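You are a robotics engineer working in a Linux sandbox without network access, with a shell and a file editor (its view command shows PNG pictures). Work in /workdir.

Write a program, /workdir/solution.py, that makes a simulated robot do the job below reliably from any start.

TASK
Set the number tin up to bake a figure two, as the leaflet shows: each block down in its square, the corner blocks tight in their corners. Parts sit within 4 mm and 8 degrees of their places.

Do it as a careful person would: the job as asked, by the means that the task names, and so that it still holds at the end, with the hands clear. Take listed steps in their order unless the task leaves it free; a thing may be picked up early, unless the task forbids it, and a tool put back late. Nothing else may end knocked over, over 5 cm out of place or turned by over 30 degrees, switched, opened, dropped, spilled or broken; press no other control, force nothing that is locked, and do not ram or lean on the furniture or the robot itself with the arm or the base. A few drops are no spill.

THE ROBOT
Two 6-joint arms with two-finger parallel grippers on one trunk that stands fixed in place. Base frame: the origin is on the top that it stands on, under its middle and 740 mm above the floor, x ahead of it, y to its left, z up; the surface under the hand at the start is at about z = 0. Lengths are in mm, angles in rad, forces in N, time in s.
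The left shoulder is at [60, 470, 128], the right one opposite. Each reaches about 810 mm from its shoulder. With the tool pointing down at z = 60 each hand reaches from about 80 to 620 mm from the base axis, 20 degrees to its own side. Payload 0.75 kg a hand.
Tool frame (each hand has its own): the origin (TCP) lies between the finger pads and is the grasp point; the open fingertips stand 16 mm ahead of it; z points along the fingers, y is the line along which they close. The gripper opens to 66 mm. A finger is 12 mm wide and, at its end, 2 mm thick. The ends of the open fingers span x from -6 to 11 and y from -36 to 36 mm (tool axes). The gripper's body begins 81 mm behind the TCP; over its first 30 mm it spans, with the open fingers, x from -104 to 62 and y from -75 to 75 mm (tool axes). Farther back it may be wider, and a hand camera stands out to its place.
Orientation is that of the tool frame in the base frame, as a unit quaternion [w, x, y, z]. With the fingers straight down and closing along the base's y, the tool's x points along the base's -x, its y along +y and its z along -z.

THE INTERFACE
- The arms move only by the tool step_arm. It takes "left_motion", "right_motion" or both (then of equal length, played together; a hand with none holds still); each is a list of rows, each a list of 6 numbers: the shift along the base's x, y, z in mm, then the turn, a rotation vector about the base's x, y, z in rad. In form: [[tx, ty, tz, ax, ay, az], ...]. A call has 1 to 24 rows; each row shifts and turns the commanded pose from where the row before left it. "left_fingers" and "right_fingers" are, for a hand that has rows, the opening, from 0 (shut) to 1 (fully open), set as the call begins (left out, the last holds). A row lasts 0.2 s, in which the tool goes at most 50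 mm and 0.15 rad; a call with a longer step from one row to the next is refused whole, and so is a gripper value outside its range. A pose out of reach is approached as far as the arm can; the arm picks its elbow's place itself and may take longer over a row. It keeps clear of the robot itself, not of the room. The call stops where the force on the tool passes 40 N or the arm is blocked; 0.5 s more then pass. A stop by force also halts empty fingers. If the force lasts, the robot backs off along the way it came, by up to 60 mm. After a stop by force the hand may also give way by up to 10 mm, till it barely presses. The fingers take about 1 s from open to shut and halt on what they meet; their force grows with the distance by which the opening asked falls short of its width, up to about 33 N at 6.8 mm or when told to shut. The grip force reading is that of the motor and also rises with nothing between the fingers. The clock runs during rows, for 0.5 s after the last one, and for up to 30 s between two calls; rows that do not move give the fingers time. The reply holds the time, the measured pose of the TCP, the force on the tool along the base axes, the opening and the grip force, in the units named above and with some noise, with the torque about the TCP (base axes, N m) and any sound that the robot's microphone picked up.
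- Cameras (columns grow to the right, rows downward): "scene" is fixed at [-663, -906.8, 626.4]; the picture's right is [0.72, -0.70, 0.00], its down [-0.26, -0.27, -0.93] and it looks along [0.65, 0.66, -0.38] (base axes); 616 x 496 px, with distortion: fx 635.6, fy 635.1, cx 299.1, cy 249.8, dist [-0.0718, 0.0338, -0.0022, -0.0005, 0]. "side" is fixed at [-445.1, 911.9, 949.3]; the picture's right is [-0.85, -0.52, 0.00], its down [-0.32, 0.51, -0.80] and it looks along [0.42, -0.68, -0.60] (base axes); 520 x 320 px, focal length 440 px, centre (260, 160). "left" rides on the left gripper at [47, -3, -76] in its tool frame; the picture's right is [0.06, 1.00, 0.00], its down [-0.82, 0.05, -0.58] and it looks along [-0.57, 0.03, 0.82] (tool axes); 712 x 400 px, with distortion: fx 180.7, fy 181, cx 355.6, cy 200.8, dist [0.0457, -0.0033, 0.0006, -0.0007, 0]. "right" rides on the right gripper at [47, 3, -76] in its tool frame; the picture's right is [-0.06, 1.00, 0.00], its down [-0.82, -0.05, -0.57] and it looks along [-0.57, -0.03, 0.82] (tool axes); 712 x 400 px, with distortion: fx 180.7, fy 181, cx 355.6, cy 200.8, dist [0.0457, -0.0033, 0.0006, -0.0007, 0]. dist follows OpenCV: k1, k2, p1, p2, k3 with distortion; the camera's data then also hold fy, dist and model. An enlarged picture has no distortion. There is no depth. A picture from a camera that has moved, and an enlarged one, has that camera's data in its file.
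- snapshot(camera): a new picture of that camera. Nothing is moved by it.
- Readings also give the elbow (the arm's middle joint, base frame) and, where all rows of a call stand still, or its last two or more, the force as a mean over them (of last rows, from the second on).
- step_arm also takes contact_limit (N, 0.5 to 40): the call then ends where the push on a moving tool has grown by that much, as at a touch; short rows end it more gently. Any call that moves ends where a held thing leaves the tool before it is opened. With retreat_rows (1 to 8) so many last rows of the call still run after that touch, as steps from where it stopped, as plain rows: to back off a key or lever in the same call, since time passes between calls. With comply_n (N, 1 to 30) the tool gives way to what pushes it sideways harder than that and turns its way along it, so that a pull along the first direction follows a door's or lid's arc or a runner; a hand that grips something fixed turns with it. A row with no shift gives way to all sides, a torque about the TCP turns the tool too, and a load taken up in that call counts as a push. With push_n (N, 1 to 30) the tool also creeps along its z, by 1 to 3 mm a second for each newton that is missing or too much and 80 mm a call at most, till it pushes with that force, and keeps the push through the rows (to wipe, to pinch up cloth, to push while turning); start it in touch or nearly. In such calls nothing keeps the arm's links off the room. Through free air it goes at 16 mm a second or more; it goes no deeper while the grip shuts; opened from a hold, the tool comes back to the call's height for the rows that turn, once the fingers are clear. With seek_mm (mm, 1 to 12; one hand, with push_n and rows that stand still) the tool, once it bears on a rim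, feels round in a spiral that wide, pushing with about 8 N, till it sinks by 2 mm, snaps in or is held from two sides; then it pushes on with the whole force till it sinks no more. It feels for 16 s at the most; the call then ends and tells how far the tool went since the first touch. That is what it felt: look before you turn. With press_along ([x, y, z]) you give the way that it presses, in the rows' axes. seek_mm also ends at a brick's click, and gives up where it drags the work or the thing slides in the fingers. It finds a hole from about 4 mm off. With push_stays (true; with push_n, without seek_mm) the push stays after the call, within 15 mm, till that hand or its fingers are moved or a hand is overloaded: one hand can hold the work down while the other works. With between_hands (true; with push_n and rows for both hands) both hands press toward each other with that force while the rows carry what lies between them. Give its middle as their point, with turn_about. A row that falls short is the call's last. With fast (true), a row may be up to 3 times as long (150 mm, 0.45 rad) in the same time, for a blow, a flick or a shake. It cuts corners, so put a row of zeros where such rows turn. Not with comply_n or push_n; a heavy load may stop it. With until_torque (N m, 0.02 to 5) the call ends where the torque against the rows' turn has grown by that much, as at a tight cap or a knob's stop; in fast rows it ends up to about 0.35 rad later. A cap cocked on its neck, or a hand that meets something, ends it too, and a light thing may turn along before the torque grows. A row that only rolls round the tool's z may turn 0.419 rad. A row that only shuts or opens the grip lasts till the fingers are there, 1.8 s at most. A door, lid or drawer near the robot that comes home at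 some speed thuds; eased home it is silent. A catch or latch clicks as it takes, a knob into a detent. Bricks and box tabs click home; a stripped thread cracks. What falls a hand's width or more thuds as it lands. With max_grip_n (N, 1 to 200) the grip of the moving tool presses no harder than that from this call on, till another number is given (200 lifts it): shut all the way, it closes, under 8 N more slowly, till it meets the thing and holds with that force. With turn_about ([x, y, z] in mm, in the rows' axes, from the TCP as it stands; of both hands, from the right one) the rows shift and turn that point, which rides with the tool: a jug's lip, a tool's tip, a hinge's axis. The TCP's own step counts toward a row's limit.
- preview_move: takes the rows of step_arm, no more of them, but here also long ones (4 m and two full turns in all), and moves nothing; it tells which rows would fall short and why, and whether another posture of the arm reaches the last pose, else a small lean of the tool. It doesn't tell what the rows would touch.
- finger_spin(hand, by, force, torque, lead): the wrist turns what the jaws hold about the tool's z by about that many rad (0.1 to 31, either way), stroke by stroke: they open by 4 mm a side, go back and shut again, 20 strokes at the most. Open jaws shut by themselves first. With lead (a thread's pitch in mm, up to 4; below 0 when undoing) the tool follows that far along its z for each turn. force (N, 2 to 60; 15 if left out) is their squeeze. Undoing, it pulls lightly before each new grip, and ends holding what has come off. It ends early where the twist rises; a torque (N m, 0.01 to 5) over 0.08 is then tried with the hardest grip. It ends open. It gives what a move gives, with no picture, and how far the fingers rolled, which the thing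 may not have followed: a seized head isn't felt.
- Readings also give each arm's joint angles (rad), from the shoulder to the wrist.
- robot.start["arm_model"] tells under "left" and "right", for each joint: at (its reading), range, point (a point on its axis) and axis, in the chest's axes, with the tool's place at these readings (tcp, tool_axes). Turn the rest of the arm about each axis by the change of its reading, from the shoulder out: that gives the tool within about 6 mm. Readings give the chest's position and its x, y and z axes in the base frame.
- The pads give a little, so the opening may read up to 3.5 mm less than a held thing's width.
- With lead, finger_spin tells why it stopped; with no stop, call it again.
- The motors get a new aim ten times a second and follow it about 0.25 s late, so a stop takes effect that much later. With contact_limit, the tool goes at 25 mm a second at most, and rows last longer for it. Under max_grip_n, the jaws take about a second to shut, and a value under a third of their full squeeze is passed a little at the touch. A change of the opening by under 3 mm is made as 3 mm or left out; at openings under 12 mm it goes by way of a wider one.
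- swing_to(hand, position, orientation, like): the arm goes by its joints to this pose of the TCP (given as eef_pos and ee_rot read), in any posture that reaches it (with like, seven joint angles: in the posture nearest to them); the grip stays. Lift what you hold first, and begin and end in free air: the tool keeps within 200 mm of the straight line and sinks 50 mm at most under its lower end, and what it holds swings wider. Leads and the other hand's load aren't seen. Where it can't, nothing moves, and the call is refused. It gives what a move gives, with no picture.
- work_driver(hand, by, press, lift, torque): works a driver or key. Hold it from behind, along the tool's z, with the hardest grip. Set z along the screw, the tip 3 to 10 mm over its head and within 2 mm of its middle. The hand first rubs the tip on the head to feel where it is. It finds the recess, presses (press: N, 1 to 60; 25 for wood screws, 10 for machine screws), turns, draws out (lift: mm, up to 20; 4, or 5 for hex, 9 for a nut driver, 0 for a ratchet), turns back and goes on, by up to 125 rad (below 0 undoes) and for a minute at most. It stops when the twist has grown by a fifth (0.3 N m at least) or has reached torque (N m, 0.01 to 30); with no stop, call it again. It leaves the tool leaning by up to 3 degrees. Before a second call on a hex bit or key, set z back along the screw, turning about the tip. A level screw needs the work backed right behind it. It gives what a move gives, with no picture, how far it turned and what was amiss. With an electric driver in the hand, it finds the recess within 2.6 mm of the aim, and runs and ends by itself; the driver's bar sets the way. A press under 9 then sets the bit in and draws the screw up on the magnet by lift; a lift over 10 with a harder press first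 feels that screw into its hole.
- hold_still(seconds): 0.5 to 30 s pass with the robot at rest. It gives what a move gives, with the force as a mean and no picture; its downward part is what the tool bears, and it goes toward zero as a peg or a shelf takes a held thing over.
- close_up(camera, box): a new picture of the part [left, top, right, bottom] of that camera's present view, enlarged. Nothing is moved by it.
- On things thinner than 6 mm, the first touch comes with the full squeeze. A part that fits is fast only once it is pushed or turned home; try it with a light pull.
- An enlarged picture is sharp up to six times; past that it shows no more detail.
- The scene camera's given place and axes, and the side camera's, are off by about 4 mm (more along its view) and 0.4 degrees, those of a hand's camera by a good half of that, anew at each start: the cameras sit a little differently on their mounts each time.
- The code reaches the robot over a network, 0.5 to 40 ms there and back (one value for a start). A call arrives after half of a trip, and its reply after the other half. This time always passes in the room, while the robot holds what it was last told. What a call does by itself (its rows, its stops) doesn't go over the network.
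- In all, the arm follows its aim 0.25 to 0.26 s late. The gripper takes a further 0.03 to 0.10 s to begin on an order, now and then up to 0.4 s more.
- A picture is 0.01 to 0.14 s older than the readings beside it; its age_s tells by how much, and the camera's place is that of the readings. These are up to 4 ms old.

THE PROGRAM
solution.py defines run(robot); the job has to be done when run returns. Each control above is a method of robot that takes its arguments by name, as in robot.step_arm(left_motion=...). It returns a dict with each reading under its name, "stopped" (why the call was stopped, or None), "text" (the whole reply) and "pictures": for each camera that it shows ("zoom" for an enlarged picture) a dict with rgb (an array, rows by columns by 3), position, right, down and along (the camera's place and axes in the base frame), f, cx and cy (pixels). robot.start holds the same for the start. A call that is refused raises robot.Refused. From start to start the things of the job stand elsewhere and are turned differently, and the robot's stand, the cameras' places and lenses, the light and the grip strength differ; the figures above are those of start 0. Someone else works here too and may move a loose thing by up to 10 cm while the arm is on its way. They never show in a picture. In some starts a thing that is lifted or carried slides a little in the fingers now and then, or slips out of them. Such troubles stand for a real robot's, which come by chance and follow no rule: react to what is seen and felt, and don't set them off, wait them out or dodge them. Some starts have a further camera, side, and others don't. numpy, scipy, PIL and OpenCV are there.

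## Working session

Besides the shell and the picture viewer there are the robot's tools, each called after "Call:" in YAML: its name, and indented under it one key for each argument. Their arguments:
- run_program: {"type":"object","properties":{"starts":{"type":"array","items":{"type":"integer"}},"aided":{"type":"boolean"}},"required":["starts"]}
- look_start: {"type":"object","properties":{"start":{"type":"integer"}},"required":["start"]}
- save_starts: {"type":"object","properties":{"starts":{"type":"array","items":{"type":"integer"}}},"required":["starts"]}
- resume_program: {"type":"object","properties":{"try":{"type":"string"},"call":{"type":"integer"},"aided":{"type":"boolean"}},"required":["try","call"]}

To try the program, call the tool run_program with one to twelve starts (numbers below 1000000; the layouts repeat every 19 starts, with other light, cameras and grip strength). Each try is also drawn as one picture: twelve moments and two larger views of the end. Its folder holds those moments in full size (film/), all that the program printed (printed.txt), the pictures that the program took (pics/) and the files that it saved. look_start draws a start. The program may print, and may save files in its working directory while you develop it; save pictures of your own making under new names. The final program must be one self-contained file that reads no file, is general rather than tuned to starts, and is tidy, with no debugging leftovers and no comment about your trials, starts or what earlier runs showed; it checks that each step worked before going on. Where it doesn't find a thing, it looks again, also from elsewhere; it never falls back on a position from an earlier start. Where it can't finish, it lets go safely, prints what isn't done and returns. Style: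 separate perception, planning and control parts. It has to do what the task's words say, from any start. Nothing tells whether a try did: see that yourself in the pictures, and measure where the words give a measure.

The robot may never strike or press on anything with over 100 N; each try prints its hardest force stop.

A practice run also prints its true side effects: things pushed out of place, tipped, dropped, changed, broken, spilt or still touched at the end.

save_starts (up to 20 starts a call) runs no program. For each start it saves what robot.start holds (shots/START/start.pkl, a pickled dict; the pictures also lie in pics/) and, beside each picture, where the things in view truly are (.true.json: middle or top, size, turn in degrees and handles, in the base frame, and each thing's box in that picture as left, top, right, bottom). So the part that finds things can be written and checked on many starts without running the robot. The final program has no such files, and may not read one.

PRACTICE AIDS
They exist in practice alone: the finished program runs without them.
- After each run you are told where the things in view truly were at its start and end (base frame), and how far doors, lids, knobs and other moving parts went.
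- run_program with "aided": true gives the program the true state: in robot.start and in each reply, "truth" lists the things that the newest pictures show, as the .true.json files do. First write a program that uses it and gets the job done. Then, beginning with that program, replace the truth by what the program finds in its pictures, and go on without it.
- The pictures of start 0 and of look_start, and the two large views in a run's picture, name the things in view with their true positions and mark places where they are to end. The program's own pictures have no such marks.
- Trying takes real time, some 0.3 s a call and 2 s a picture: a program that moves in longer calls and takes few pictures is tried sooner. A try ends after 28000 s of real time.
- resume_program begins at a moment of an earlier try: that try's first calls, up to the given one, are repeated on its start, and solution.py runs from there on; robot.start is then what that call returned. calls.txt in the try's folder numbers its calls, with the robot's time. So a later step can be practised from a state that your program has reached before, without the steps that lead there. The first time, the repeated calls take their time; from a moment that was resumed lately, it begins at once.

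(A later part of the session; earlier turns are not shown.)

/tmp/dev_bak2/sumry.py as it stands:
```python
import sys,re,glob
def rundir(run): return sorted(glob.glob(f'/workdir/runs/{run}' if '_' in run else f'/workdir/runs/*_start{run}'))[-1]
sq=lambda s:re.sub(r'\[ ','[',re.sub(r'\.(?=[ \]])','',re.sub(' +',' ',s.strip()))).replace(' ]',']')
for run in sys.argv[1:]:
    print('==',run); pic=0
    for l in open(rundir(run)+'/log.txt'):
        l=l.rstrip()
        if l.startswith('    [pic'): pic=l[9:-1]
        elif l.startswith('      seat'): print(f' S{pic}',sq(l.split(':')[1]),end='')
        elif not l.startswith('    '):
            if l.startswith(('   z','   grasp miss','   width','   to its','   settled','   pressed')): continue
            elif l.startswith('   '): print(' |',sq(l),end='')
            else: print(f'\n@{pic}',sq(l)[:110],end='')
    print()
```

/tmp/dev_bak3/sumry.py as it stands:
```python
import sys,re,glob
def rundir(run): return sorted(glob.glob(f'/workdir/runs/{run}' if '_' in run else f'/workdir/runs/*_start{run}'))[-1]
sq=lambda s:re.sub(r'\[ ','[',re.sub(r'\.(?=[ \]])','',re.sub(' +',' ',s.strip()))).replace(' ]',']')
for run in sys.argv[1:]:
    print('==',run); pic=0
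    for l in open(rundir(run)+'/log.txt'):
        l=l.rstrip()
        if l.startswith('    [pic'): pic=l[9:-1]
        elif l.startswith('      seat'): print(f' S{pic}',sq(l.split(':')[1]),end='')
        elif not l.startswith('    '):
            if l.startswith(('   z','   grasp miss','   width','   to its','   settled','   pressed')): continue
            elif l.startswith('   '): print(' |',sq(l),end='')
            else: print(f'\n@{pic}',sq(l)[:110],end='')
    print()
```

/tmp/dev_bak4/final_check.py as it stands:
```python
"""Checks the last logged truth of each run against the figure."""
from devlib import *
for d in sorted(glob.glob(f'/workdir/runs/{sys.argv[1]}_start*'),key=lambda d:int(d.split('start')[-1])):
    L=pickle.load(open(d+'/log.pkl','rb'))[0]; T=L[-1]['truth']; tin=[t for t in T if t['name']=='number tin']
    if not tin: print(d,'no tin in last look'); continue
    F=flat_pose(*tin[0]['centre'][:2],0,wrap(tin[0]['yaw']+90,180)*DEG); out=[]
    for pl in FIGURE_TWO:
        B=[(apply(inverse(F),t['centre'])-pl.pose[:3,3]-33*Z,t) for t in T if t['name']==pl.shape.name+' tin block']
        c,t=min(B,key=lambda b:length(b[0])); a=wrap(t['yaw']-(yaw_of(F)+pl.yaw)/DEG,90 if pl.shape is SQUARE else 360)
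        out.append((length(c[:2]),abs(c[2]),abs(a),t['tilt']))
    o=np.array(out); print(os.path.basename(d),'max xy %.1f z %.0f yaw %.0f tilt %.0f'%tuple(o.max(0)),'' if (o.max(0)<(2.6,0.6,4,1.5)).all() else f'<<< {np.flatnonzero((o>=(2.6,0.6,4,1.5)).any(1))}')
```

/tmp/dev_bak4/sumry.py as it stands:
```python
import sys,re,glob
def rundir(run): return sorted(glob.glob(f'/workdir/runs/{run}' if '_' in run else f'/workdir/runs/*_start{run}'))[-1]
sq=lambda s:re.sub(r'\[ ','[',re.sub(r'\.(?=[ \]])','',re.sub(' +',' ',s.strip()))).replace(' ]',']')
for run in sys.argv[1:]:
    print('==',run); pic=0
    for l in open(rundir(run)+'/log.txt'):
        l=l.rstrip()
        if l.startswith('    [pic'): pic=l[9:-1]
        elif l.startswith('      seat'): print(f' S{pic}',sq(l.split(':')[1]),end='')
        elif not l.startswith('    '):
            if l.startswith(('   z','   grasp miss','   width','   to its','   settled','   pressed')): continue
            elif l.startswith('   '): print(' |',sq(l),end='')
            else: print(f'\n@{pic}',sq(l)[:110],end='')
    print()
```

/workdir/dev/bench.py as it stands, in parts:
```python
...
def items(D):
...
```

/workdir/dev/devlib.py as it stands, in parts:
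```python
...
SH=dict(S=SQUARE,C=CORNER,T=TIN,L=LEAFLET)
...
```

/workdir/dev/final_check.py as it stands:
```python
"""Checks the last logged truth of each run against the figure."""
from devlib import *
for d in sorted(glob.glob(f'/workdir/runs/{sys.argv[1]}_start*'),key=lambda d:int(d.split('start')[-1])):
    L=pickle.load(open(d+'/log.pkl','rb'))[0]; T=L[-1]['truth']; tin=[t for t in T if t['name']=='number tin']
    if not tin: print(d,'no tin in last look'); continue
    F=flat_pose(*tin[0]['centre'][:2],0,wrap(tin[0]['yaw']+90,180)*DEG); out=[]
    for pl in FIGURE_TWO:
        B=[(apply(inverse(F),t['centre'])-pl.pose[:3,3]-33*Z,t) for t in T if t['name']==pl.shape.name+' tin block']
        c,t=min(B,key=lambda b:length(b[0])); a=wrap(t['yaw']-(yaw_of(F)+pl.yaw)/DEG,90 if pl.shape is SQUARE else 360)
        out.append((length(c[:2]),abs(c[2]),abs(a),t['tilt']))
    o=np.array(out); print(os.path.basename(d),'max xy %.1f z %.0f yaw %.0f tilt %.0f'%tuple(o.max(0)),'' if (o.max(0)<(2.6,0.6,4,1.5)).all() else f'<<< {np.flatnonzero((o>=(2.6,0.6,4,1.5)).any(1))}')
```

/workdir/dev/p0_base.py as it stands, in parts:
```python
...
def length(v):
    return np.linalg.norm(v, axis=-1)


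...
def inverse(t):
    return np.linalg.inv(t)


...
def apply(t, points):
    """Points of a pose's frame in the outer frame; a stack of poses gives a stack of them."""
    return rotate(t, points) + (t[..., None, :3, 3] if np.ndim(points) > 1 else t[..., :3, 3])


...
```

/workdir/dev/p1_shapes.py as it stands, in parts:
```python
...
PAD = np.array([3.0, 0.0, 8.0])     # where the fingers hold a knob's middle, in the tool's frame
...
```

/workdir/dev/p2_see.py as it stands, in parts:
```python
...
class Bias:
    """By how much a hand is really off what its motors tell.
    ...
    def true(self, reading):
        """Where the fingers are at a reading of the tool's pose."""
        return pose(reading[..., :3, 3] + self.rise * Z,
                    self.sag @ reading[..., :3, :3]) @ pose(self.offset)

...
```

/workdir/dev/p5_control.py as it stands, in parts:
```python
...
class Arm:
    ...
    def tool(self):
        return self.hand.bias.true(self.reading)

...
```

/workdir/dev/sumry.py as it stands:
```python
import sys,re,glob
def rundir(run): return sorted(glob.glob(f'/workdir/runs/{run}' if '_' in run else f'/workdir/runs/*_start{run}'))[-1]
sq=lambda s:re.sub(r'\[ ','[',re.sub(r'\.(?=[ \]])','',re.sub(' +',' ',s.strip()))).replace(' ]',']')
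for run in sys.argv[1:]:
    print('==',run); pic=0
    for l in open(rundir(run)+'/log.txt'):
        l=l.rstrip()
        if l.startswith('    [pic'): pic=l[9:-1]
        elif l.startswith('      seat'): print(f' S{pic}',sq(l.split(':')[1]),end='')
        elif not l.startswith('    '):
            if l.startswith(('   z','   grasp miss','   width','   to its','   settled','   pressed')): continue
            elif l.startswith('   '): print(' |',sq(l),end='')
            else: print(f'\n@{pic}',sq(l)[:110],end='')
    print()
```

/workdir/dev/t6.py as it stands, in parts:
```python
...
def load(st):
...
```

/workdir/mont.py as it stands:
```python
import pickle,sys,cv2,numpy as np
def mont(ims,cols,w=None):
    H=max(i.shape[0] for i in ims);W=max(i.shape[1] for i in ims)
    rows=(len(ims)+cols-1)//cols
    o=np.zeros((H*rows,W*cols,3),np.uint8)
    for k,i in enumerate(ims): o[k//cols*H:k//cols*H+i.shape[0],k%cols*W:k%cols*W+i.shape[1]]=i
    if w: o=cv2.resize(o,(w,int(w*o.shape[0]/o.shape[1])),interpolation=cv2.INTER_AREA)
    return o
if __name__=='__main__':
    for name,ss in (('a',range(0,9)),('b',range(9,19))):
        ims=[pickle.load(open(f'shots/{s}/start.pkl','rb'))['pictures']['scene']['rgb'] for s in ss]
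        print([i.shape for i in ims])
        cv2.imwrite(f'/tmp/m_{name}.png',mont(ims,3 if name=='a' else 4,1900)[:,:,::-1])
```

View /tmp/v.png

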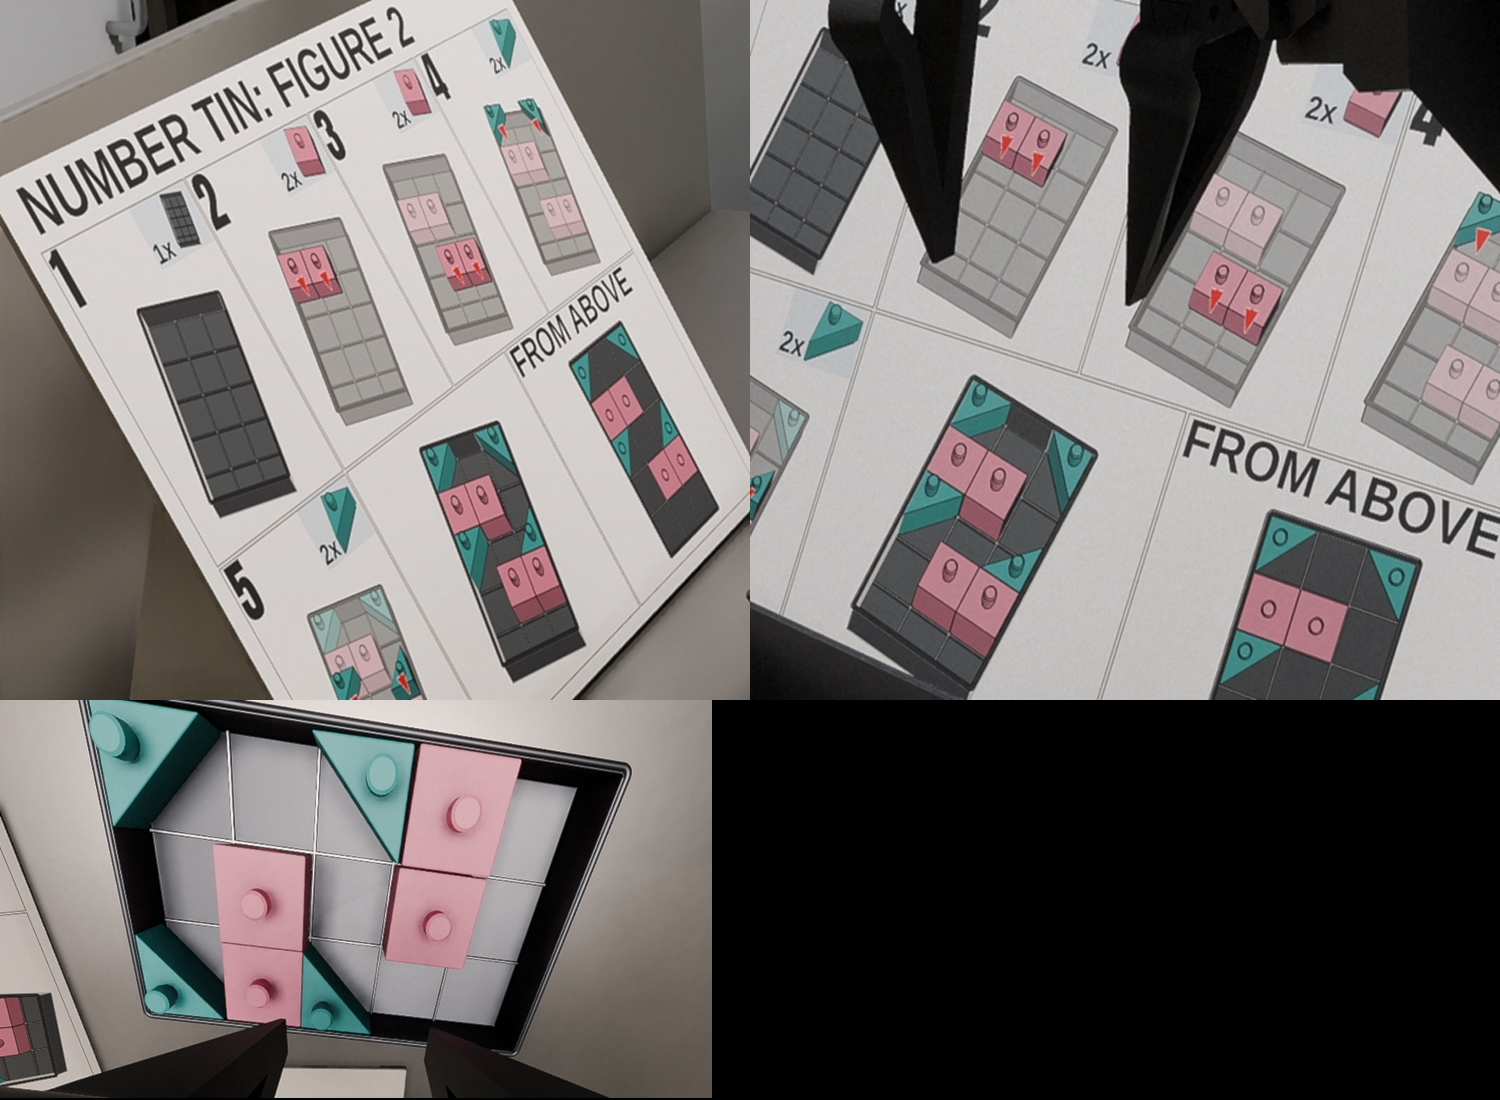

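Call:
run_program:
  starts: [123,1001,1002,1003,1004,1005,1006,1007,1008,1009,1012,1013]
  aided: true

```text
start 123: the program ran to its end; ended at 529 s after 355 calls; force stops 0; side effects: none; picture: runs/019_start123/film.png
truly, at the start (base frame, mm): number tin middle [306.0, 28.0, 25.0], turned -93.0 degrees; square tin block middle [300.0, 329.0, 41.0], turned -88.0 degrees; square tin block middle [257.0, 238.0, 41.0], turned -84.0 degrees; square tin block middle [423.0, 291.0, 41.0], turned 77.0 degrees; square tin block middle [371.0, 217.0, 41.0], turned -94.0 degrees; corner tin block middle [201.0, -91.0, 25.0], turned -118.0 degrees; corner tin block middle [232.0, -328.0, 33.0], turned -66.0 degrees; corner tin block middle [317.0, -209.0, 41.0], turned -102.0 degrees; corner tin block middle [402.0, -289.0, 41.0], turned -16.0 degrees; square block board middle [326.0, 268.0, 4.0], turned -94.0 degrees; corner block board middle [324.0, -207.0, 4.0], turned -110.0 degrees; number tin leaflet middle [576.0, -22.0, 133.0], turned -89.0 degrees
truly, at the end (base frame, mm): number tin middle [306.0, 28.0, 25.0], turned -93.0 degrees; square tin block middle [360.0, 78.0, 37.0], turned -93.0 degrees; square tin block middle [252.0, -21.0, 37.0], turned 178.0 degrees; square tin block middle [255.0, 31.0, 37.0], turned -4.0 degrees; square tin block middle [357.0, 26.0, 37.0], turned -93.0 degrees; corner tin block middle [303.0, -24.0, 37.0], turned -2.0 degrees; corner tin block middle [409.0, -28.0, 37.0], turned 87.0 degrees; corner tin block middle [309.0, 81.0, 37.0], turned 178.0 degrees; corner tin block middle [413.0, 76.0, 37.0], turned 177.0 degrees; square block board middle [326.0, 268.0, 4.0], turned -94.0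 degrees; corner block board middle [324.0, -207.0, 4.0], turned -110.0 degrees
Trying again: the corner is no longer where it was.
Trying again: a move was stopped: stopped in row 6 (right hand): the held thing left the tool; the commanded pose is now the measured one.
calls 355 looks 126 real s 1186

start 1001: the program ran to its end; ended at 390 s after 285 calls; force stops 0; side effects: none; picture: runs/019_start1001/film.png
truly, at the start (base frame, mm): number tin middle [325.0, 16.0, 25.0], turned -87.0 degrees; square tin block middle [253.0, 354.0, 41.0], turned -47.0 degrees; square tin block middle [270.0, 270.0, 41.0], turned 151.0 degrees; square tin block middle [389.0, 326.0, 41.0], turned 134.0 degrees; square tin block middle [424.0, 173.0, 41.0], turned 172.0 degrees; corner tin block middle [312.0, -204.0, 41.0], turned 164.0 degrees; corner tin block middle [270.0, -299.0, 41.0], turned 118.0 degrees; corner tin block middle [410.0, -108.0, 36.0], turned 86.0 degrees; corner tin block middle [423.0, -276.0, 41.0], turned 39.0 degrees; corner block board middle [355.0, -228.0, 4.0], turned -95.0 degrees; square block board middle [337.0, 257.0, 4.0], turned -91.0 degrees; number tin leaflet middle [587.0, 16.0, 133.0], turned -90.0 degrees
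truly, at the end (base frame, mm): number tin middle [325.0, 16.0, 25.0], turned -87.0 degrees; square tin block middle [276.0, -39.0, 37.0], turned -177.0 degrees; square tin block middle [378.0, 19.0, 37.0], turned 2.0 degrees; square tin block middle [273.0, 14.0, 37.0], turned -88.0 degrees; square tin block middle [374.0, 71.0, 37.0], turned -177.0 degrees; corner tin block middle [327.0, -36.0, 37.0], turned 4.0 degrees; corner tin block middle [427.0, 74.0, 37.0], turned -177.0 degrees; corner tin block middle [433.0, -31.0, 37.0], turned 93.0 degrees; corner tin block middle [323.0, 69.0, 37.0], turned -177.0 degrees; square block board middle [337.0, 257.0, 4.0], turned -92.0 degrees; corner block board middle [355.0, -228.0, 4.0], turned -95.0 degrees
Trying again: the corner is no longer where it was.
calls 285 looks 106 real s 935

start 1002: the program ran to its end; ended at 675 s after 432 calls; force stops 0; side effects: none; picture: runs/019_start1002/film.png
truly, at the start (base frame, mm): number tin middle [301.0, 26.0, 25.0], turned -86.0 degrees; square tin block middle [307.0, 298.0, 41.0], turned -16.0 degrees; square tin block middle [241.0, 210.0, 41.0], turned -52.0 degrees; square tin block middle [439.0, 324.0, 38.0], turned 160.0 degrees; square tin block middle [433.0, 199.0, 39.0], turned 104.0 degrees; corner tin block middle [285.0, -192.0, 41.0], turned -13.0 degrees; corner tin block middle [198.0, -353.0, 0.0], turned 149.0 degrees; corner tin block middle [475.0, -138.0, 25.0], turned 138.0 degrees; corner tin block middle [378.0, -253.0, 41.0], turned -175.0 degrees; corner block board middle [330.0, -205.0, 4.0], turned -90.0 degrees; square block board middle [323.0, 247.0, 4.0], turned -90.0 degrees; number tin leaflet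 middle [592.0, 58.0, 133.0], turned -88.0 degrees
truly, at the end (base frame, mm): number tin middle [301.0, 26.0, 25.0], turned -86.0 degrees; square tin block middle [350.0, 81.0, 37.0], turned -176.0 degrees; square tin block middle [253.0, -30.0, 37.0], turned -176.0 degrees; square tin block middle [354.0, 29.0, 37.0], turned -86.0 degrees; square tin block middle [249.0, 22.0, 37.0], turned 94.0 degrees; corner tin block middle [403.0, 84.0, 37.0], turned -176.0 degrees; corner tin block middle [304.0, -26.0, 37.0], turned 5.0 degrees; corner tin block middle [299.0, 78.0, 37.0], turned -176.0 degrees; corner tin block middle [409.0, -18.0, 37.0], turned 94.0 degrees; square block board middle [323.0, 247.0, 4.0], turned -90.0 degrees; corner block board middle [330.0, -205.0, 4.0], turned -90.0 degrees
Trying again: a move was stopped: stopped in row 5 (left hand): the held thing left the tool; the commanded pose is now the measured one.
Trying again: the square has moved.
Trying again: a move was stopped: stopped in row 5 (right hand): the held thing left the tool; the commanded pose is now the measured one.
Trying again: a move was stopped: stopped in row 7 (left hand): the held thing left the tool; the commanded pose is now the measured one.
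Trying again: the corner has moved.
Trying again: a move was stopped: stopped in row 6 (right hand): the held thing left the tool; the commanded pose is now the measured one.
calls 432 looks 153 real s 1419

start 1003: the program ran to its end; ended at 347 s after 256 calls; force stops 0; side effects: none; picture: runs/019_start1003/film.png
truly, at the start (base frame, mm): number tin middle [271.0, -6.0, 25.0], turned 91.0 degrees; square tin block middle [251.0, 339.0, 41.0], turned -76.0 degrees; square tin block middle [271.0, 173.0, 41.0], turned 23.0 degrees; square tin block middle [336.0, 340.0, 41.0], turned -9.0 degrees; square tin block middle [378.0, 223.0, 41.0], turned -66.0 degrees; corner tin block middle [251.0, -209.0, 41.0], turned 13.0 degrees; corner tin block middle [159.0, -326.0, 33.0], turned 35.0 degrees; corner tin block middle [323.0, -158.0, 41.0], turned 96.0 degrees; corner tin block middle [377.0, -290.0, 41.0], turned -23.0 degrees; number tin leaflet middle [548.0, -21.0, 133.0], turned -91.0 degrees; corner block board middle [276.0, -207.0, 4.0], turned -89.0 degrees; square block board middle [280.0, 255.0, 4.0], turned -90.0 degrees
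truly, at the end (base frame, mm): number tin middle [271.0, -6.0, 25.0], turned 91.0 degrees; square tin block middle [323.0, -4.0, 37.0], turned -179.0 degrees; square tin block middle [219.0, -7.0, 37.0], turned -88.0 degrees; square tin block middle [220.0, -59.0, 37.0], turned -89.0 degrees; square tin block middle [321.0, 48.0, 37.0], turned -88.0 degrees; corner tin block middle [375.0, 49.0, 37.0], turned -179.0 degrees; corner tin block middle [270.0, 46.0, 37.0], turned -178.0 degrees; corner tin block middle [375.0, -56.0, 37.0], turned 90.0 degrees; corner tin block middle [271.0, -58.0, 37.0], turned 2.0 degrees; square block board middle [280.0, 255.0, 4.0], turned -90.0 degrees; corner block board middle [276.0, -207.0, 4.0], turned -89.0 degrees
calls 256 looks 98 real s 828

start 1004: the program ran to its end; ended at 461 s after 313 calls; force stops 0; side effects: none; picture: runs/019_start1004/film.png
truly, at the start (base frame, mm): number tin middle [317.0, 18.0, 25.0], turned -92.0 degrees; square tin block middle [280.0, 259.0, 41.0], turned -156.0 degrees; square tin block middle [260.0, 171.0, 40.0], turned 151.0 degrees; square tin block middle [400.0, 330.0, 41.0], turned 97.0 degrees; square tin block middle [392.0, 213.0, 41.0], turned -168.0 degrees; corner tin block middle [243.0, -137.0, 41.0], turned -139.0 degrees; corner tin block middle [198.0, -346.0, 33.0], turned -148.0 degrees; corner tin block middle [341.0, -146.0, 41.0], turned 99.0 degrees; corner tin block middle [383.0, -278.0, 41.0], turned 8.0 degrees; corner block board middle [297.0, -197.0, 4.0], turned -86.0 degrees; number tin leaflet middle [582.0, 92.0, 133.0], turned -88.0 degrees; square block board middle [328.0, 292.0, 4.0], turned -68.0 degrees
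truly, at the end (base frame, mm): number tin middle [317.0, 18.0, 25.0], turned -92.0 degrees; square tin block middle [263.0, -32.0, 37.0], turned -3.0 degrees; square tin block middle [265.0, 20.0, 37.0], turned 178.0 degrees; square tin block middle [369.0, 16.0, 37.0], turned -2.0 degrees; square tin block middle [371.0, 68.0, 37.0], turned 177.0 degrees; corner tin block middle [420.0, -37.0, 37.0], turned 88.0 degrees; corner tin block middle [314.0, -35.0, 37.0], turned -3.0 degrees; corner tin block middle [424.0, 67.0, 37.0], turned 178.0 degrees; corner tin block middle [320.0, 70.0, 37.0], turned 178.0 degrees; square block board middle [328.0, 292.0, 4.0], turned -68.0 degrees; corner block board middle [297.0, -197.0, 4.0], turned -86.0 degrees
Trying again: a move was stopped: stopped in row 8 (right hand): the held thing left the tool; the commanded pose is now the measured one.
calls 313 looks 114 real s 1069

start 1005: the program ran to its end; ended at 377 s after 266 calls; force stops 0; side effects: none; picture: runs/019_start1005/film.png
truly, at the start (base frame, mm): number tin middle [316.0, -25.0, 25.0], turned -84.0 degrees; square tin block middle [233.0, 317.0, 39.0], turned -175.0 degrees; square tin block middle [236.0, 148.0, 41.0], turned 178.0 degrees; square tin block middle [388.0, 320.0, 38.0], turned 123.0 degrees; square tin block middle [349.0, 204.0, 41.0], turned -115.0 degrees; corner tin block middle [253.0, -182.0, 37.0], turned -139.0 degrees; corner tin block middle [287.0, -384.0, 41.0], turned -100.0 degrees; corner tin block middle [335.0, -316.0, 41.0], turned -69.0 degrees; corner tin block middle [446.0, -351.0, 41.0], turned -58.0 degrees; corner block board middle [338.0, -273.0, 4.0], turned -73.0 degrees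; square block board middle [330.0, 205.0, 4.0], turned -90.0 degrees; number tin leaflet middle [584.0, -53.0, 133.0], turned -92.0 degrees
truly, at the end (base frame, mm): number tin middle [316.0, -25.0, 25.0], turned -84.0 degrees; square tin block middle [368.0, -19.0, 37.0], turned 7.0 degrees; square tin block middle [361.0, 33.0, 37.0], turned -174.0 degrees; square tin block middle [270.0, -83.0, 37.0], turned 6.0 degrees; square tin block middle [264.0, -31.0, 37.0], turned -175.0 degrees; corner tin block middle [415.0, 39.0, 37.0], turned -173.0 degrees; corner tin block middle [310.0, 27.0, 37.0], turned -173.0 degrees; corner tin block middle [426.0, -65.0, 37.0], turned 96.0 degrees; corner tin block middle [323.0, -77.0, 37.0], turned 7.0 degrees; corner block board middle [338.0, -273.0, 4.0], turned -73.0 degrees; square block board middle [330.0, 205.0, 4.0], turned -90.0 degrees
calls 266 looks 97 real s 875

start 1006: the program ran to its end; ended at 462 s after 317 calls; force stops 0; side effects: none; picture: runs/019_start1006/film.png
truly, at the start (base frame, mm): number tin middle [325.0, -46.0, 25.0], turned -86.0 degrees; square tin block middle [290.0, 320.0, 38.0], turned -108.0 degrees; square tin block middle [269.0, 97.0, 40.0], turned -55.0 degrees; square tin block middle [379.0, 211.0, 41.0], turned 115.0 degrees; square tin block middle [376.0, 134.0, 41.0], turned -93.0 degrees; corner tin block middle [260.0, -230.0, 41.0], turned 99.0 degrees; corner tin block middle [219.0, -381.0, 33.0], turned -11.0 degrees; corner tin block middle [385.0, -226.0, 41.0], turned 106.0 degrees; corner tin block middle [442.0, -330.0, 41.0], turned -64.0 degrees; square block board middle [330.0, 205.0, 4.0], turned -90.0 degrees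; corner block board middle [347.0, -282.0, 4.0], turned -79.0 degrees; number tin leaflet middle [594.0, -72.0, 133.0], turned -89.0 degrees
truly, at the end (base frame, mm): number tin middle [325.0, -46.0, 25.0], turned -86.0 degrees; square tin block middle [377.0, -42.0, 37.0], turned -175.0 degrees; square tin block middle [373.0, 9.0, 37.0], turned 4.0 degrees; square tin block middle [277.0, -102.0, 37.0], turned 5.0 degrees; square tin block middle [273.0, -51.0, 37.0], turned 5.0 degrees; corner tin block middle [432.0, -91.0, 37.0], turned 95.0 degrees; corner tin block middle [322.0, 6.0, 37.0], turned -176.0 degrees; corner tin block middle [426.0, 14.0, 37.0], turned -175.0 degrees; corner tin block middle [329.0, -98.0, 37.0], turned 5.0 degrees; corner block board middle [347.0, -282.0, 4.0], turned -79.0 degrees; square block board middle [330.0, 205.0, 4.0], turned -90.0 degrees
Trying again: a move was stopped: stopped in row 6 (left hand): the held thing left the tool; the commanded pose is now the measured one.
Trying again: the corner is no longer where it was.
calls 317 looks 114 real s 1111

start 1007: the program ran to its end; ended at 639 s after 407 calls; force stops 0; side effects: none; picture: runs/019_start1007/film.png
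truly, at the start (base frame, mm): number tin middle [273.0, 36.0, 25.0], turned -88.0 degrees; square tin block middle [285.0, 339.0, 41.0], turned -168.0 degrees; square tin block middle [167.0, 225.0, 37.0], turned 2.0 degrees; square tin block middle [369.0, 359.0, 41.0], turned 12.0 degrees; square tin block middle [261.0, 237.0, 41.0], turned 22.0 degrees; corner tin block middle [296.0, -211.0, 41.0], turned 158.0 degrees; corner tin block middle [23.0, -262.0, 33.0], turned -135.0 degrees; corner tin block middle [360.0, -81.0, 4.0], turned 12.0 degrees; corner tin block middle [400.0, -296.0, 41.0], turned -25.0 degrees; corner block board middle [336.0, -215.0, 4.0], turned -91.0 degrees; square block board middle [282.0, 263.0, 4.0], turned -88.0 degrees; number tin leaflet middle [550.0, 4.0, 133.0], turned -90.0 degrees
truly, at the end (base frame, mm): number tin middle [273.0, 36.0, 25.0], turned -88.0 degrees; square tin block middle [325.0, 38.0, 37.0], turned 1.0 degrees; square tin block middle [221.0, 34.0, 37.0], turned 91.0 degrees; square tin block middle [223.0, -18.0, 37.0], turned 1.0 degrees; square tin block middle [324.0, 90.0, 37.0], turned -178.0 degrees; corner tin block middle [379.0, -13.0, 37.0], turned 91.0 degrees; corner tin block middle [274.0, -17.0, 37.0], turned 1.0 degrees; corner tin block middle [273.0, 88.0, 37.0], turned -178.0 degrees; corner tin block middle [376.0, 91.0, 37.0], turned -178.0 degrees; square block board middle [282.0, 263.0, 4.0], turned -88.0 degrees; corner block board middle [336.0, -215.0, 4.0], turned -91.0 degrees
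Trying again: a move was stopped: stopped in row 6 (right hand): the held thing left the tool; the commanded pose is now the measured one.
Trying again: the right arm has no clear way.
Trying again: a move was stopped: stopped in row 4 (right hand): the held thing left the tool; the commanded pose is now the measured one.
Trying again: the right arm has no clear way.
Trying again: the right arm has no clear way.
Trying again: the right arm has no clear way.
calls 407 looks 141 real s 1364

start 1008: the program ran to its end; ended at 516 s after 343 calls; force stops 0; side effects: none; picture: runs/019_start1008/film.png
truly, at the start (base frame, mm): number tin middle [281.0, 73.0, 25.0], turned 84.0 degrees; square tin block middle [217.0, 396.0, 39.0], turned 40.0 degrees; square tin block middle [282.0, 257.0, 41.0], turned -97.0 degrees; square tin block middle [321.0, 362.0, 41.0], turned 103.0 degrees; square tin block middle [355.0, 281.0, 41.0], turned 6.0 degrees; corner tin block middle [224.0, -106.0, 38.0], turned -146.0 degrees; corner tin block middle [133.0, -275.0, 33.0], turned 163.0 degrees; corner tin block middle [430.0, -145.0, 41.0], turned 82.0 degrees; corner tin block middle [429.0, -296.0, 25.0], turned -19.0 degrees; corner block board middle [350.0, -153.0, 4.0], turned -81.0 degrees; square block board middle [330.0, 305.0, 4.0], turned -90.0 degrees; number tin leaflet middle [599.0, 128.0, 133.0], turned -92.0 degrees
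truly, at the end (base frame, mm): number tin middle [281.0, 73.0, 25.0], turned 84.0 degrees; square tin block middle [230.0, 78.0, 37.0], turned -5.0 degrees; square tin block middle [333.0, 68.0, 37.0], turned -97.0 degrees; square tin block middle [224.0, 27.0, 37.0], turned 85.0 degrees; square tin block middle [339.0, 120.0, 37.0], turned -6.0 degrees; corner tin block middle [390.0, 113.0, 37.0], turned 174.0 degrees; corner tin block middle [288.0, 124.0, 37.0], turned 174.0 degrees; corner tin block middle [380.0, 11.0, 37.0], turned 84.0 degrees; corner tin block middle [275.0, 21.0, 37.0], turned -5.0 degrees; square block board middle [330.0, 305.0, 4.0], turned -90.0 degrees; corner block board middle [350.0, -153.0, 4.0], turned -81.0 degrees
Trying again: the corner is no longer where it was.
calls 343 looks 124 real s 1221

start 1009: the program ran to its end; ended at 610 s after 390 calls; force stops 0; side effects: none; picture: runs/019_start1009/film.png
truly, at the start (base frame, mm): number tin middle [257.0, 63.0, 25.0], turned -93.0 degrees; square tin block middle [229.0, 398.0, 41.0], turned -126.0 degrees; square tin block middle [196.0, 241.0, 41.0], turned -69.0 degrees; square tin block middle [339.0, 414.0, 41.0], turned 115.0 degrees; square tin block middle [313.0, 225.0, 41.0], turned 71.0 degrees; corner tin block middle [287.0, -116.0, 41.0], turned 51.0 degrees; corner tin block middle [212.0, -243.0, 41.0], turned 172.0 degrees; corner tin block middle [412.0, -105.0, 0.0], turned -72.0 degrees; corner tin block middle [351.0, -267.0, 41.0], turned -111.0 degrees; corner block board middle [274.0, -169.0, 4.0], turned -85.0 degrees; number tin leaflet middle [557.0, 86.0, 133.0], turned -90.0 degrees; square block board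 middle [282.0, 321.0, 4.0], turned -88.0 degrees
truly, at the end (base frame, mm): number tin middle [257.0, 63.0, 25.0], turned -93.0 degrees; square tin block middle [308.0, 61.0, 37.0], turned -2.0 degrees; square tin block middle [202.0, 13.0, 37.0], turned 178.0 degrees; square tin block middle [311.0, 113.0, 37.0], turned 177.0 degrees; square tin block middle [206.0, 65.0, 37.0], turned -3.0 degrees; corner tin block middle [363.0, 111.0, 37.0], turned 177.0 degrees; corner tin block middle [260.0, 114.0, 37.0], turned 175.0 degrees; corner tin block middle [253.0, 11.0, 37.0], turned -3.0 degrees; corner tin block middle [359.0, 6.0, 37.0], turned 87.0 degrees; square block board middle [282.0, 321.0, 4.0], turned -88.0 degrees; corner block board middle [273.0, -169.0, 4.0], turned -85.0 degrees
Trying again: a move was stopped: stopped in row 7 (right hand): the held thing left the tool; the commanded pose is now the measured one.
Trying again: a move was stopped: stopped in row 8 (right hand): the held thing left the tool; the commanded pose is now the measured one.
calls 390 looks 138 real s 1298

start 1012: the program ran to its end; ended at 693 s after 435 calls; force stops 0; side effects: none; picture: runs/019_start1012/film.png
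truly, at the start (base frame, mm): number tin middle [273.0, 38.0, 25.0], turned 88.0 degrees; square tin block middle [269.0, 345.0, 41.0], turned 44.0 degrees; square tin block middle [177.0, 184.0, 41.0], turned 61.0 degrees; square tin block middle [396.0, 278.0, 38.0], turned -85.0 degrees; square tin block middle [387.0, 185.0, 39.0], turned -158.0 degrees; corner tin block middle [282.0, -96.0, 41.0], turned -21.0 degrees; corner tin block middle [153.0, -329.0, 0.0], turned 119.0 degrees; corner tin block middle [423.0, -152.0, 27.0], turned 159.0 degrees; corner tin block middle [351.0, -215.0, 41.0], turned 20.0 degrees; corner block board middle [279.0, -199.0, 4.0], turned -88.0 degrees; number tin leaflet middle [539.0, 16.0, 133.0], turned -86.0 degrees; square block board middle [279.0, 252.0, 4.0], turned -92.0 degrees
truly, at the end (base frame, mm): number tin middle [273.0, 38.0, 25.0], turned 88.0 degrees; square tin block middle [327.0, 89.0, 37.0], turned 89.0 degrees; square tin block middle [325.0, 36.0, 37.0], turned -93.0 degrees; square tin block middle [220.0, -13.0, 37.0], turned 178.0 degrees; square tin block middle [220.0, 41.0, 37.0], turned -92.0 degrees; corner tin block middle [378.0, 85.0, 37.0], turned 177.0 degrees; corner tin block middle [275.0, 91.0, 37.0], turned 178.0 degrees; corner tin block middle [270.0, -13.0, 37.0], turned -2.0 degrees; corner tin block middle [376.0, -17.0, 37.0], turned 88.0 degrees; square block board middle [279.0, 252.0, 4.0], turned -92.0 degrees; corner block board middle [279.0, -199.0, 4.0], turned -88.0 degrees
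Trying again: a move was stopped: stopped in row 7 (left hand): the held thing left the tool; the commanded pose is now the measured one.
Trying again: a move was stopped: stopped in row 6 (right hand): the held thing left the tool; the commanded pose is now the measured one.
Trying again: a move was stopped: stopped in row 6 (right hand): the held thing left the tool; the commanded pose is now the measured one.
calls 435 looks 150 real s 1521

start 1013: the program ran to its end; ended at 482 s after 325 calls; force stops 0; side effects: none; picture: runs/019_start1013/film.png
truly, at the start (base frame, mm): number tin middle [201.0, -17.0, 25.0], turned -88.0 degrees; square tin block middle [199.0, 315.0, 41.0], turned 4.0 degrees; square tin block middle [138.0, 154.0, 41.0], turned -61.0 degrees; square tin block middle [304.0, 235.0, 41.0], turned 39.0 degrees; square tin block middle [266.0, 137.0, 41.0], turned -106.0 degrees; corner tin block middle [182.0, -207.0, 41.0], turned -90.0 degrees; corner tin block middle [203.0, -398.0, 25.0], turned 19.0 degrees; corner tin block middle [275.0, -181.0, 41.0], turned -39.0 degrees; corner tin block middle [351.0, -330.0, 37.0], turned 0.0 degrees; number tin leaflet middle [476.0, -39.0, 133.0], turned -96.0 degrees; square block board middle [236.0, 218.0, 4.0], turned -92.0 degrees; corner block board middle [230.0, -255.0, 4.0], turned -90.0 degrees
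truly, at the end (base frame, mm): number tin middle [201.0, -17.0, 25.0], turned -88.0 degrees; square tin block middle [150.0, -72.0, 37.0], turned -88.0 degrees; square tin block middle [148.0, -20.0, 37.0], turned 2.0 degrees; square tin block middle [252.0, -14.0, 37.0], turned 92.0 degrees; square tin block middle [251.0, 38.0, 37.0], turned 92.0 degrees; corner tin block middle [303.0, 40.0, 37.0], turned -178.0 degrees; corner tin block middle [202.0, -70.0, 37.0], turned 2.0 degrees; corner tin block middle [307.0, -66.0, 37.0], turned 92.0 degrees; corner tin block middle [198.0, 35.0, 37.0], turned -177.0 degrees; corner block board middle [230.0, -255.0, 4.0], turned -90.0 degrees; square block board middle [236.0, 218.0, 4.0], turned -92.0 degrees
Trying again: a move was stopped: stopped in row 8 (left hand): the held thing left the tool; the commanded pose is now the measured one.
Trying again: the corner has moved.
Trying again: the corner is no longer where it was.
calls 325 looks 118 real s 1165
```

```bash
cd /workdir/dev; python final_check.py 019; for r in 014 015 016 017 019; do echo -n "$r: "; for d in ../runs/${r}_*; do echo -n "$(grep -c 'left the tool' $d/log.txt) "; done; echo; done; python sumry.py 019_start1007 | cut -c1-150 | tail -24
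```

```text
019_start123 max xy 2.3 z 0 yaw 1 tilt 0 
019_start1001 max xy 1.5 z 0 yaw 1 tilt 0 
019_start1002 max xy 2.2 z 0 yaw 1 tilt 0 
019_start1003 max xy 1.5 z 0 yaw 1 tilt 0 
019_start1004 max xy 1.6 z 0 yaw 1 tilt 0 
019_start1005 max xy 1.7 z 0 yaw 1 tilt 0 
019_start1006 max xy 1.4 z 0 yaw 1 tilt 0 
019_start1007 max xy 1.8 z 0 yaw 1 tilt 0 
019_start1008 max xy 1.7 z 0 yaw 1 tilt 0 
019_start1009 max xy 1.6 z 0 yaw 2 tilt 0 
019_start1012 max xy 1.6 z 0 yaw 1 tilt 0 
019_start1013 max xy 1.6 z 0 yaw 1 tilt 0 
014: 0 0 3 1 0 0 0 0 0 1 
015: 0 0 0 0 0 2 0 0 0 0 
016: 0 0 1 0 0 0 0 0 0 0 0 0 
017: 2 0 0 2 0 0 0 0 1 0 1 0 
019: 0 4 0 1 0 1 2 0 2 3 1 1 
@16 upper left square: left cost 0.3 width 15.0 tilt 0 from [268 241 36] leaning 1 S45 [0 -0.3 -0] [0.1 0.1 -0.3] S47 [-0 -0.2 -0.1] [-0 0.1 -0.1]
@47 upper middle square: left cost 0.2 width 15.0 tilt 0 from [287 345 33] leaning 0 S77 [-0.1 -0.2 0.5] [-0.7 -0 0.1] S79 [-0.1 -0.1 0.2] [-1 0.2 -0.
@79 lower right square: left cost 0.3 width 15.0 tilt 0 from [370 370 33] leaning 1 S107 [0.6 0.3 -0] [-0.1 0.2 0.1] S109 [0.5 0.2 -0.1] [-0 0.1 0.1]
@109 lower middle square: left cost 0.5 width 15.0 tilt 0 from [176 228 32] leaning 15 S137 [2.6 -1.4 1] [-2.5 -2.2 -0.1] S144 [-0.3 -0.4 -0.1] [-0.1 
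@146 top left corner: right cost 8.0 width 15.0 tilt 10 from [385 -299 36] leaning 1 | to (array([184., 71., 6]), 0)
@169 top left corner: left cost 3.8 width 15.0 tilt 0 from [175 70 33] leaning 7 S199 [0.1 -0.3 0.1] [0.1 -0.1 0.3] S201 [0.2 -0.2 -0.1] [0.1 -0.1 0.3
@201 top right corner: right cost 4.0 width 15.0 tilt 15 from [22 -246 32] leaning 1
@209 Trying again: a move was stopped: stopped in row 6 (right hand): the held thing left the tool; the commanded p
@213 top right corner: right cost 4.0 width 15.0 tilt 15 from [311 -223 38] leaning 1 S241 [-0.3 0.3 0] [-0.1 -0.1 -0.7] S243 [-0.3 0.3 -0.1] [-0.1 -0
@243 middle left corner: right cost 19.0 width 15.0 tilt 60 from [1 -225 18] leaning 91
@243 Trying again: the right arm has no clear way. S248 [0 0.6 -0.1] [0.1 0.1 0.1] S248 [-0.1 0.7 -0.1] [-0.1 -0 0.1] S248 [0.6 -0 -0.1] [-0 0.1 -0.3]
@251 middle left corner: right cost 24.5 width 45.4 tilt 90 from [364 -94 17] leaning 93 | to (array([143., -245., 4]), 90)
@264 Trying again: a move was stopped: stopped in row 4 (right hand): the held thing left the tool; the commanded p
@268 middle left corner: right cost 22.8 width 15.0 tilt 60 from [1 -225 14] leaning 92
@268 Trying again: the right arm has no clear way.
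@271 middle left corner: left cost 15.3 width 15.0 tilt 45 from [209 -233 20] leaning 92 | to (array([159., 221., 4]), 0)
@293 middle left corner: left cost 3.1 width 15.0 tilt 0 from [149 230 29] leaning 2 S324 [0.6 -0.6 -0] [0.1 -0.1 0.2] S326 [0.5 -0.6 -0.1] [-0 0 0.2]
@326 middle right corner: right cost 22.0 width 15.0 tilt 60 from [1 -225 14] leaning 92
@326 Trying again: the right arm has no clear way.
@330 middle right corner: right cost 24.0 width 15.0 tilt 60 from [1 -225 14] leaning 92
@330 Trying again: the right arm has no clear way.
@333 middle right corner: right cost 24.7 width 45.4 tilt 90 from [1 -225 14] leaning 92 | to (array([282., -200., 29]), 90)
@355 middle right corner: right cost 15.2 width 15.0 tilt 45 from [301 -220 24] leaning 90 | to (array([159., -229., 4]), 0)
@374 middle right corner: right cost 3.7 width 15.0 tilt 0 from [150 -221 32] leaning 1 S402 [0.2 -0.1 -0.1] [0 -0 -0.5] S404 [0.1 -0.1 -0.1] [-0 -0.1
```

```bash
cd /workdir/dev; cat > t46.py <<'E'
from devlib import *
import re
for r in sys.argv[1:]:
  G=[]
  for d in sorted(glob.glob(f'/workdir/runs/{r}_*')):
    L,M=pickle.load(open(d+'/log.pkl','rb'))
    for i,(n,k,rep) in enumerate(M[:-2]):
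        s=[a[:-8] for a,b in k.items() if a.endswith('_fingers') and b==0]
        if not s: continue
        s=s[0]; w=rep[s+'_gripper_width']
        if w<8: continue
        l=[x for x in L if x['n']<n][-1]; nx=[x for x in L if x['n']>n][0]
        b=Bias(); b.sag,b.rise,b.offset=l['bias']; tool=b.true(l['reading'])
        k_,p,_=min([t for t in l['things'] if t[0] in 'SC'],key=lambda t:length(t[1][:3,3]-tool[:3,3]))
        pad=apply(inverse(p),apply(tool,PAD))-SH[k_].knob
        slip=[m for m in M[i+1:i+3] if m[2]['stopped']]
        z=slip[0][2][s+'_eef_pos'][2]-rep[s+'_eef_pos'][2] if slip else 0
        G.append((bool(slip),w,rep[s+'_gripper_force'],*pad,z))
        if slip and r=='019': print(d[-9:],n,s,k_,w,rep[s+'_gripper_force'],pad.round(1),'rose',round(z),'w after',slip[0][2][s+'_gripper_width'])
  G=np.array(G); K=G[:,1]<20
  for name,m in (('held',K&(G[:,0]==0)),('slip',K&(G[:,0]==1))):
    if m.any(): print(r,name,m.sum(),'mean',G[m,1:].mean(0),'sd',G[m,1:].std(0))
E
python t46.py 015 016 017 019
```

```text
015 held 101 mean [13.4  31.51  0.52  0.44 58.2   0.  ] sd [0.21 2.18 5.39 4.2  3.87 0.  ]
015 slip 2 mean [13.2  33.1   0.24 -0.67 58.36 88.45] sd [0.   0.3  0.36 0.68 0.27 2.85]
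016 held 126 mean [13.4  29.34 -0.1  -0.14 58.21  0.  ] sd [0.26 4.46 0.86 0.93 1.25 0.  ]
016 slip 1 mean [13.   32.7   0.26  0.05 58.3  79.6 ] sd [0. 0. 0. 0. 0. 0.]
017 held 127 mean [13.34 31.65  0.02 -0.12 58.18  0.  ] sd [0.25 2.14 0.77 0.78 1.13 0.  ]
017 slip 6 mean [13.35 31.63 -0.09  0.15 58.53 86.13] sd [ 0.21  1.76  0.6   0.58  1.38 13.07]
start1002 53 left S 13.7 33.0 [ 1.   0.5 56.8] rose 70 w after 0.0
start1002 159 right C 13.3 32.7 [-0.5 -0.8 58.3] rose 67 w after 0.0
start1002 198 left C 13.3 32.8 [-0.3  0.1 56.5] rose 93 w after 0.0
start1002 368 right C 13.3 33.0 [-0.5 -0.4 58.7] rose 91 w after 0.0
start1004 257 right C 13.0 33.1 [ 0.6 -0.3 57.4] rose 100 w after 0.0
start1006 143 left S 13.6 32.8 [-0.2 -0.7 57.9] rose 86 w after 0.0
start1007 210 right C 13.4 22.1 [ 0.1  0.4 58.9] rose 82 w after 0.0
start1009 288 right C 43.5 27.7 [-13.8 -14.   23.5] rose 95 w after 6.7
start1009 305 right C 43.5 26.9 [-12.3 -11.9  23.4] rose 98 w after 19.3
start1012 115 left S 13.8 24.8 [ 0.1  0.7 58.9] rose 99 w after 0.0
start1012 257 right C 43.6 24.5 [21.  -6.5 21.6] rose 82 w after 0.0
start1012 351 right C 43.6 24.3 [21.7 -7.8 23.1] rose 78 w after 0.0
start1013 54 left S 13.5 32.9 [ 0.4 -0.7 57. ] rose 94 w after 0.0
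_start123 274 right C 43.2 32.5 [-6.  21.2 20.9] rose 84 w after 0.0
019 held 121 mean [13.38 30.08 -0.07 -0.02 58.21  0.  ] sd [0.25 3.87 0.68 0.79 0.95 0.  ]
019 slip 9 mean [13.43 30.8   0.06 -0.14 57.82 86.91] sd [ 0.23  3.98  0.49  0.54  0.88 11.08]
```

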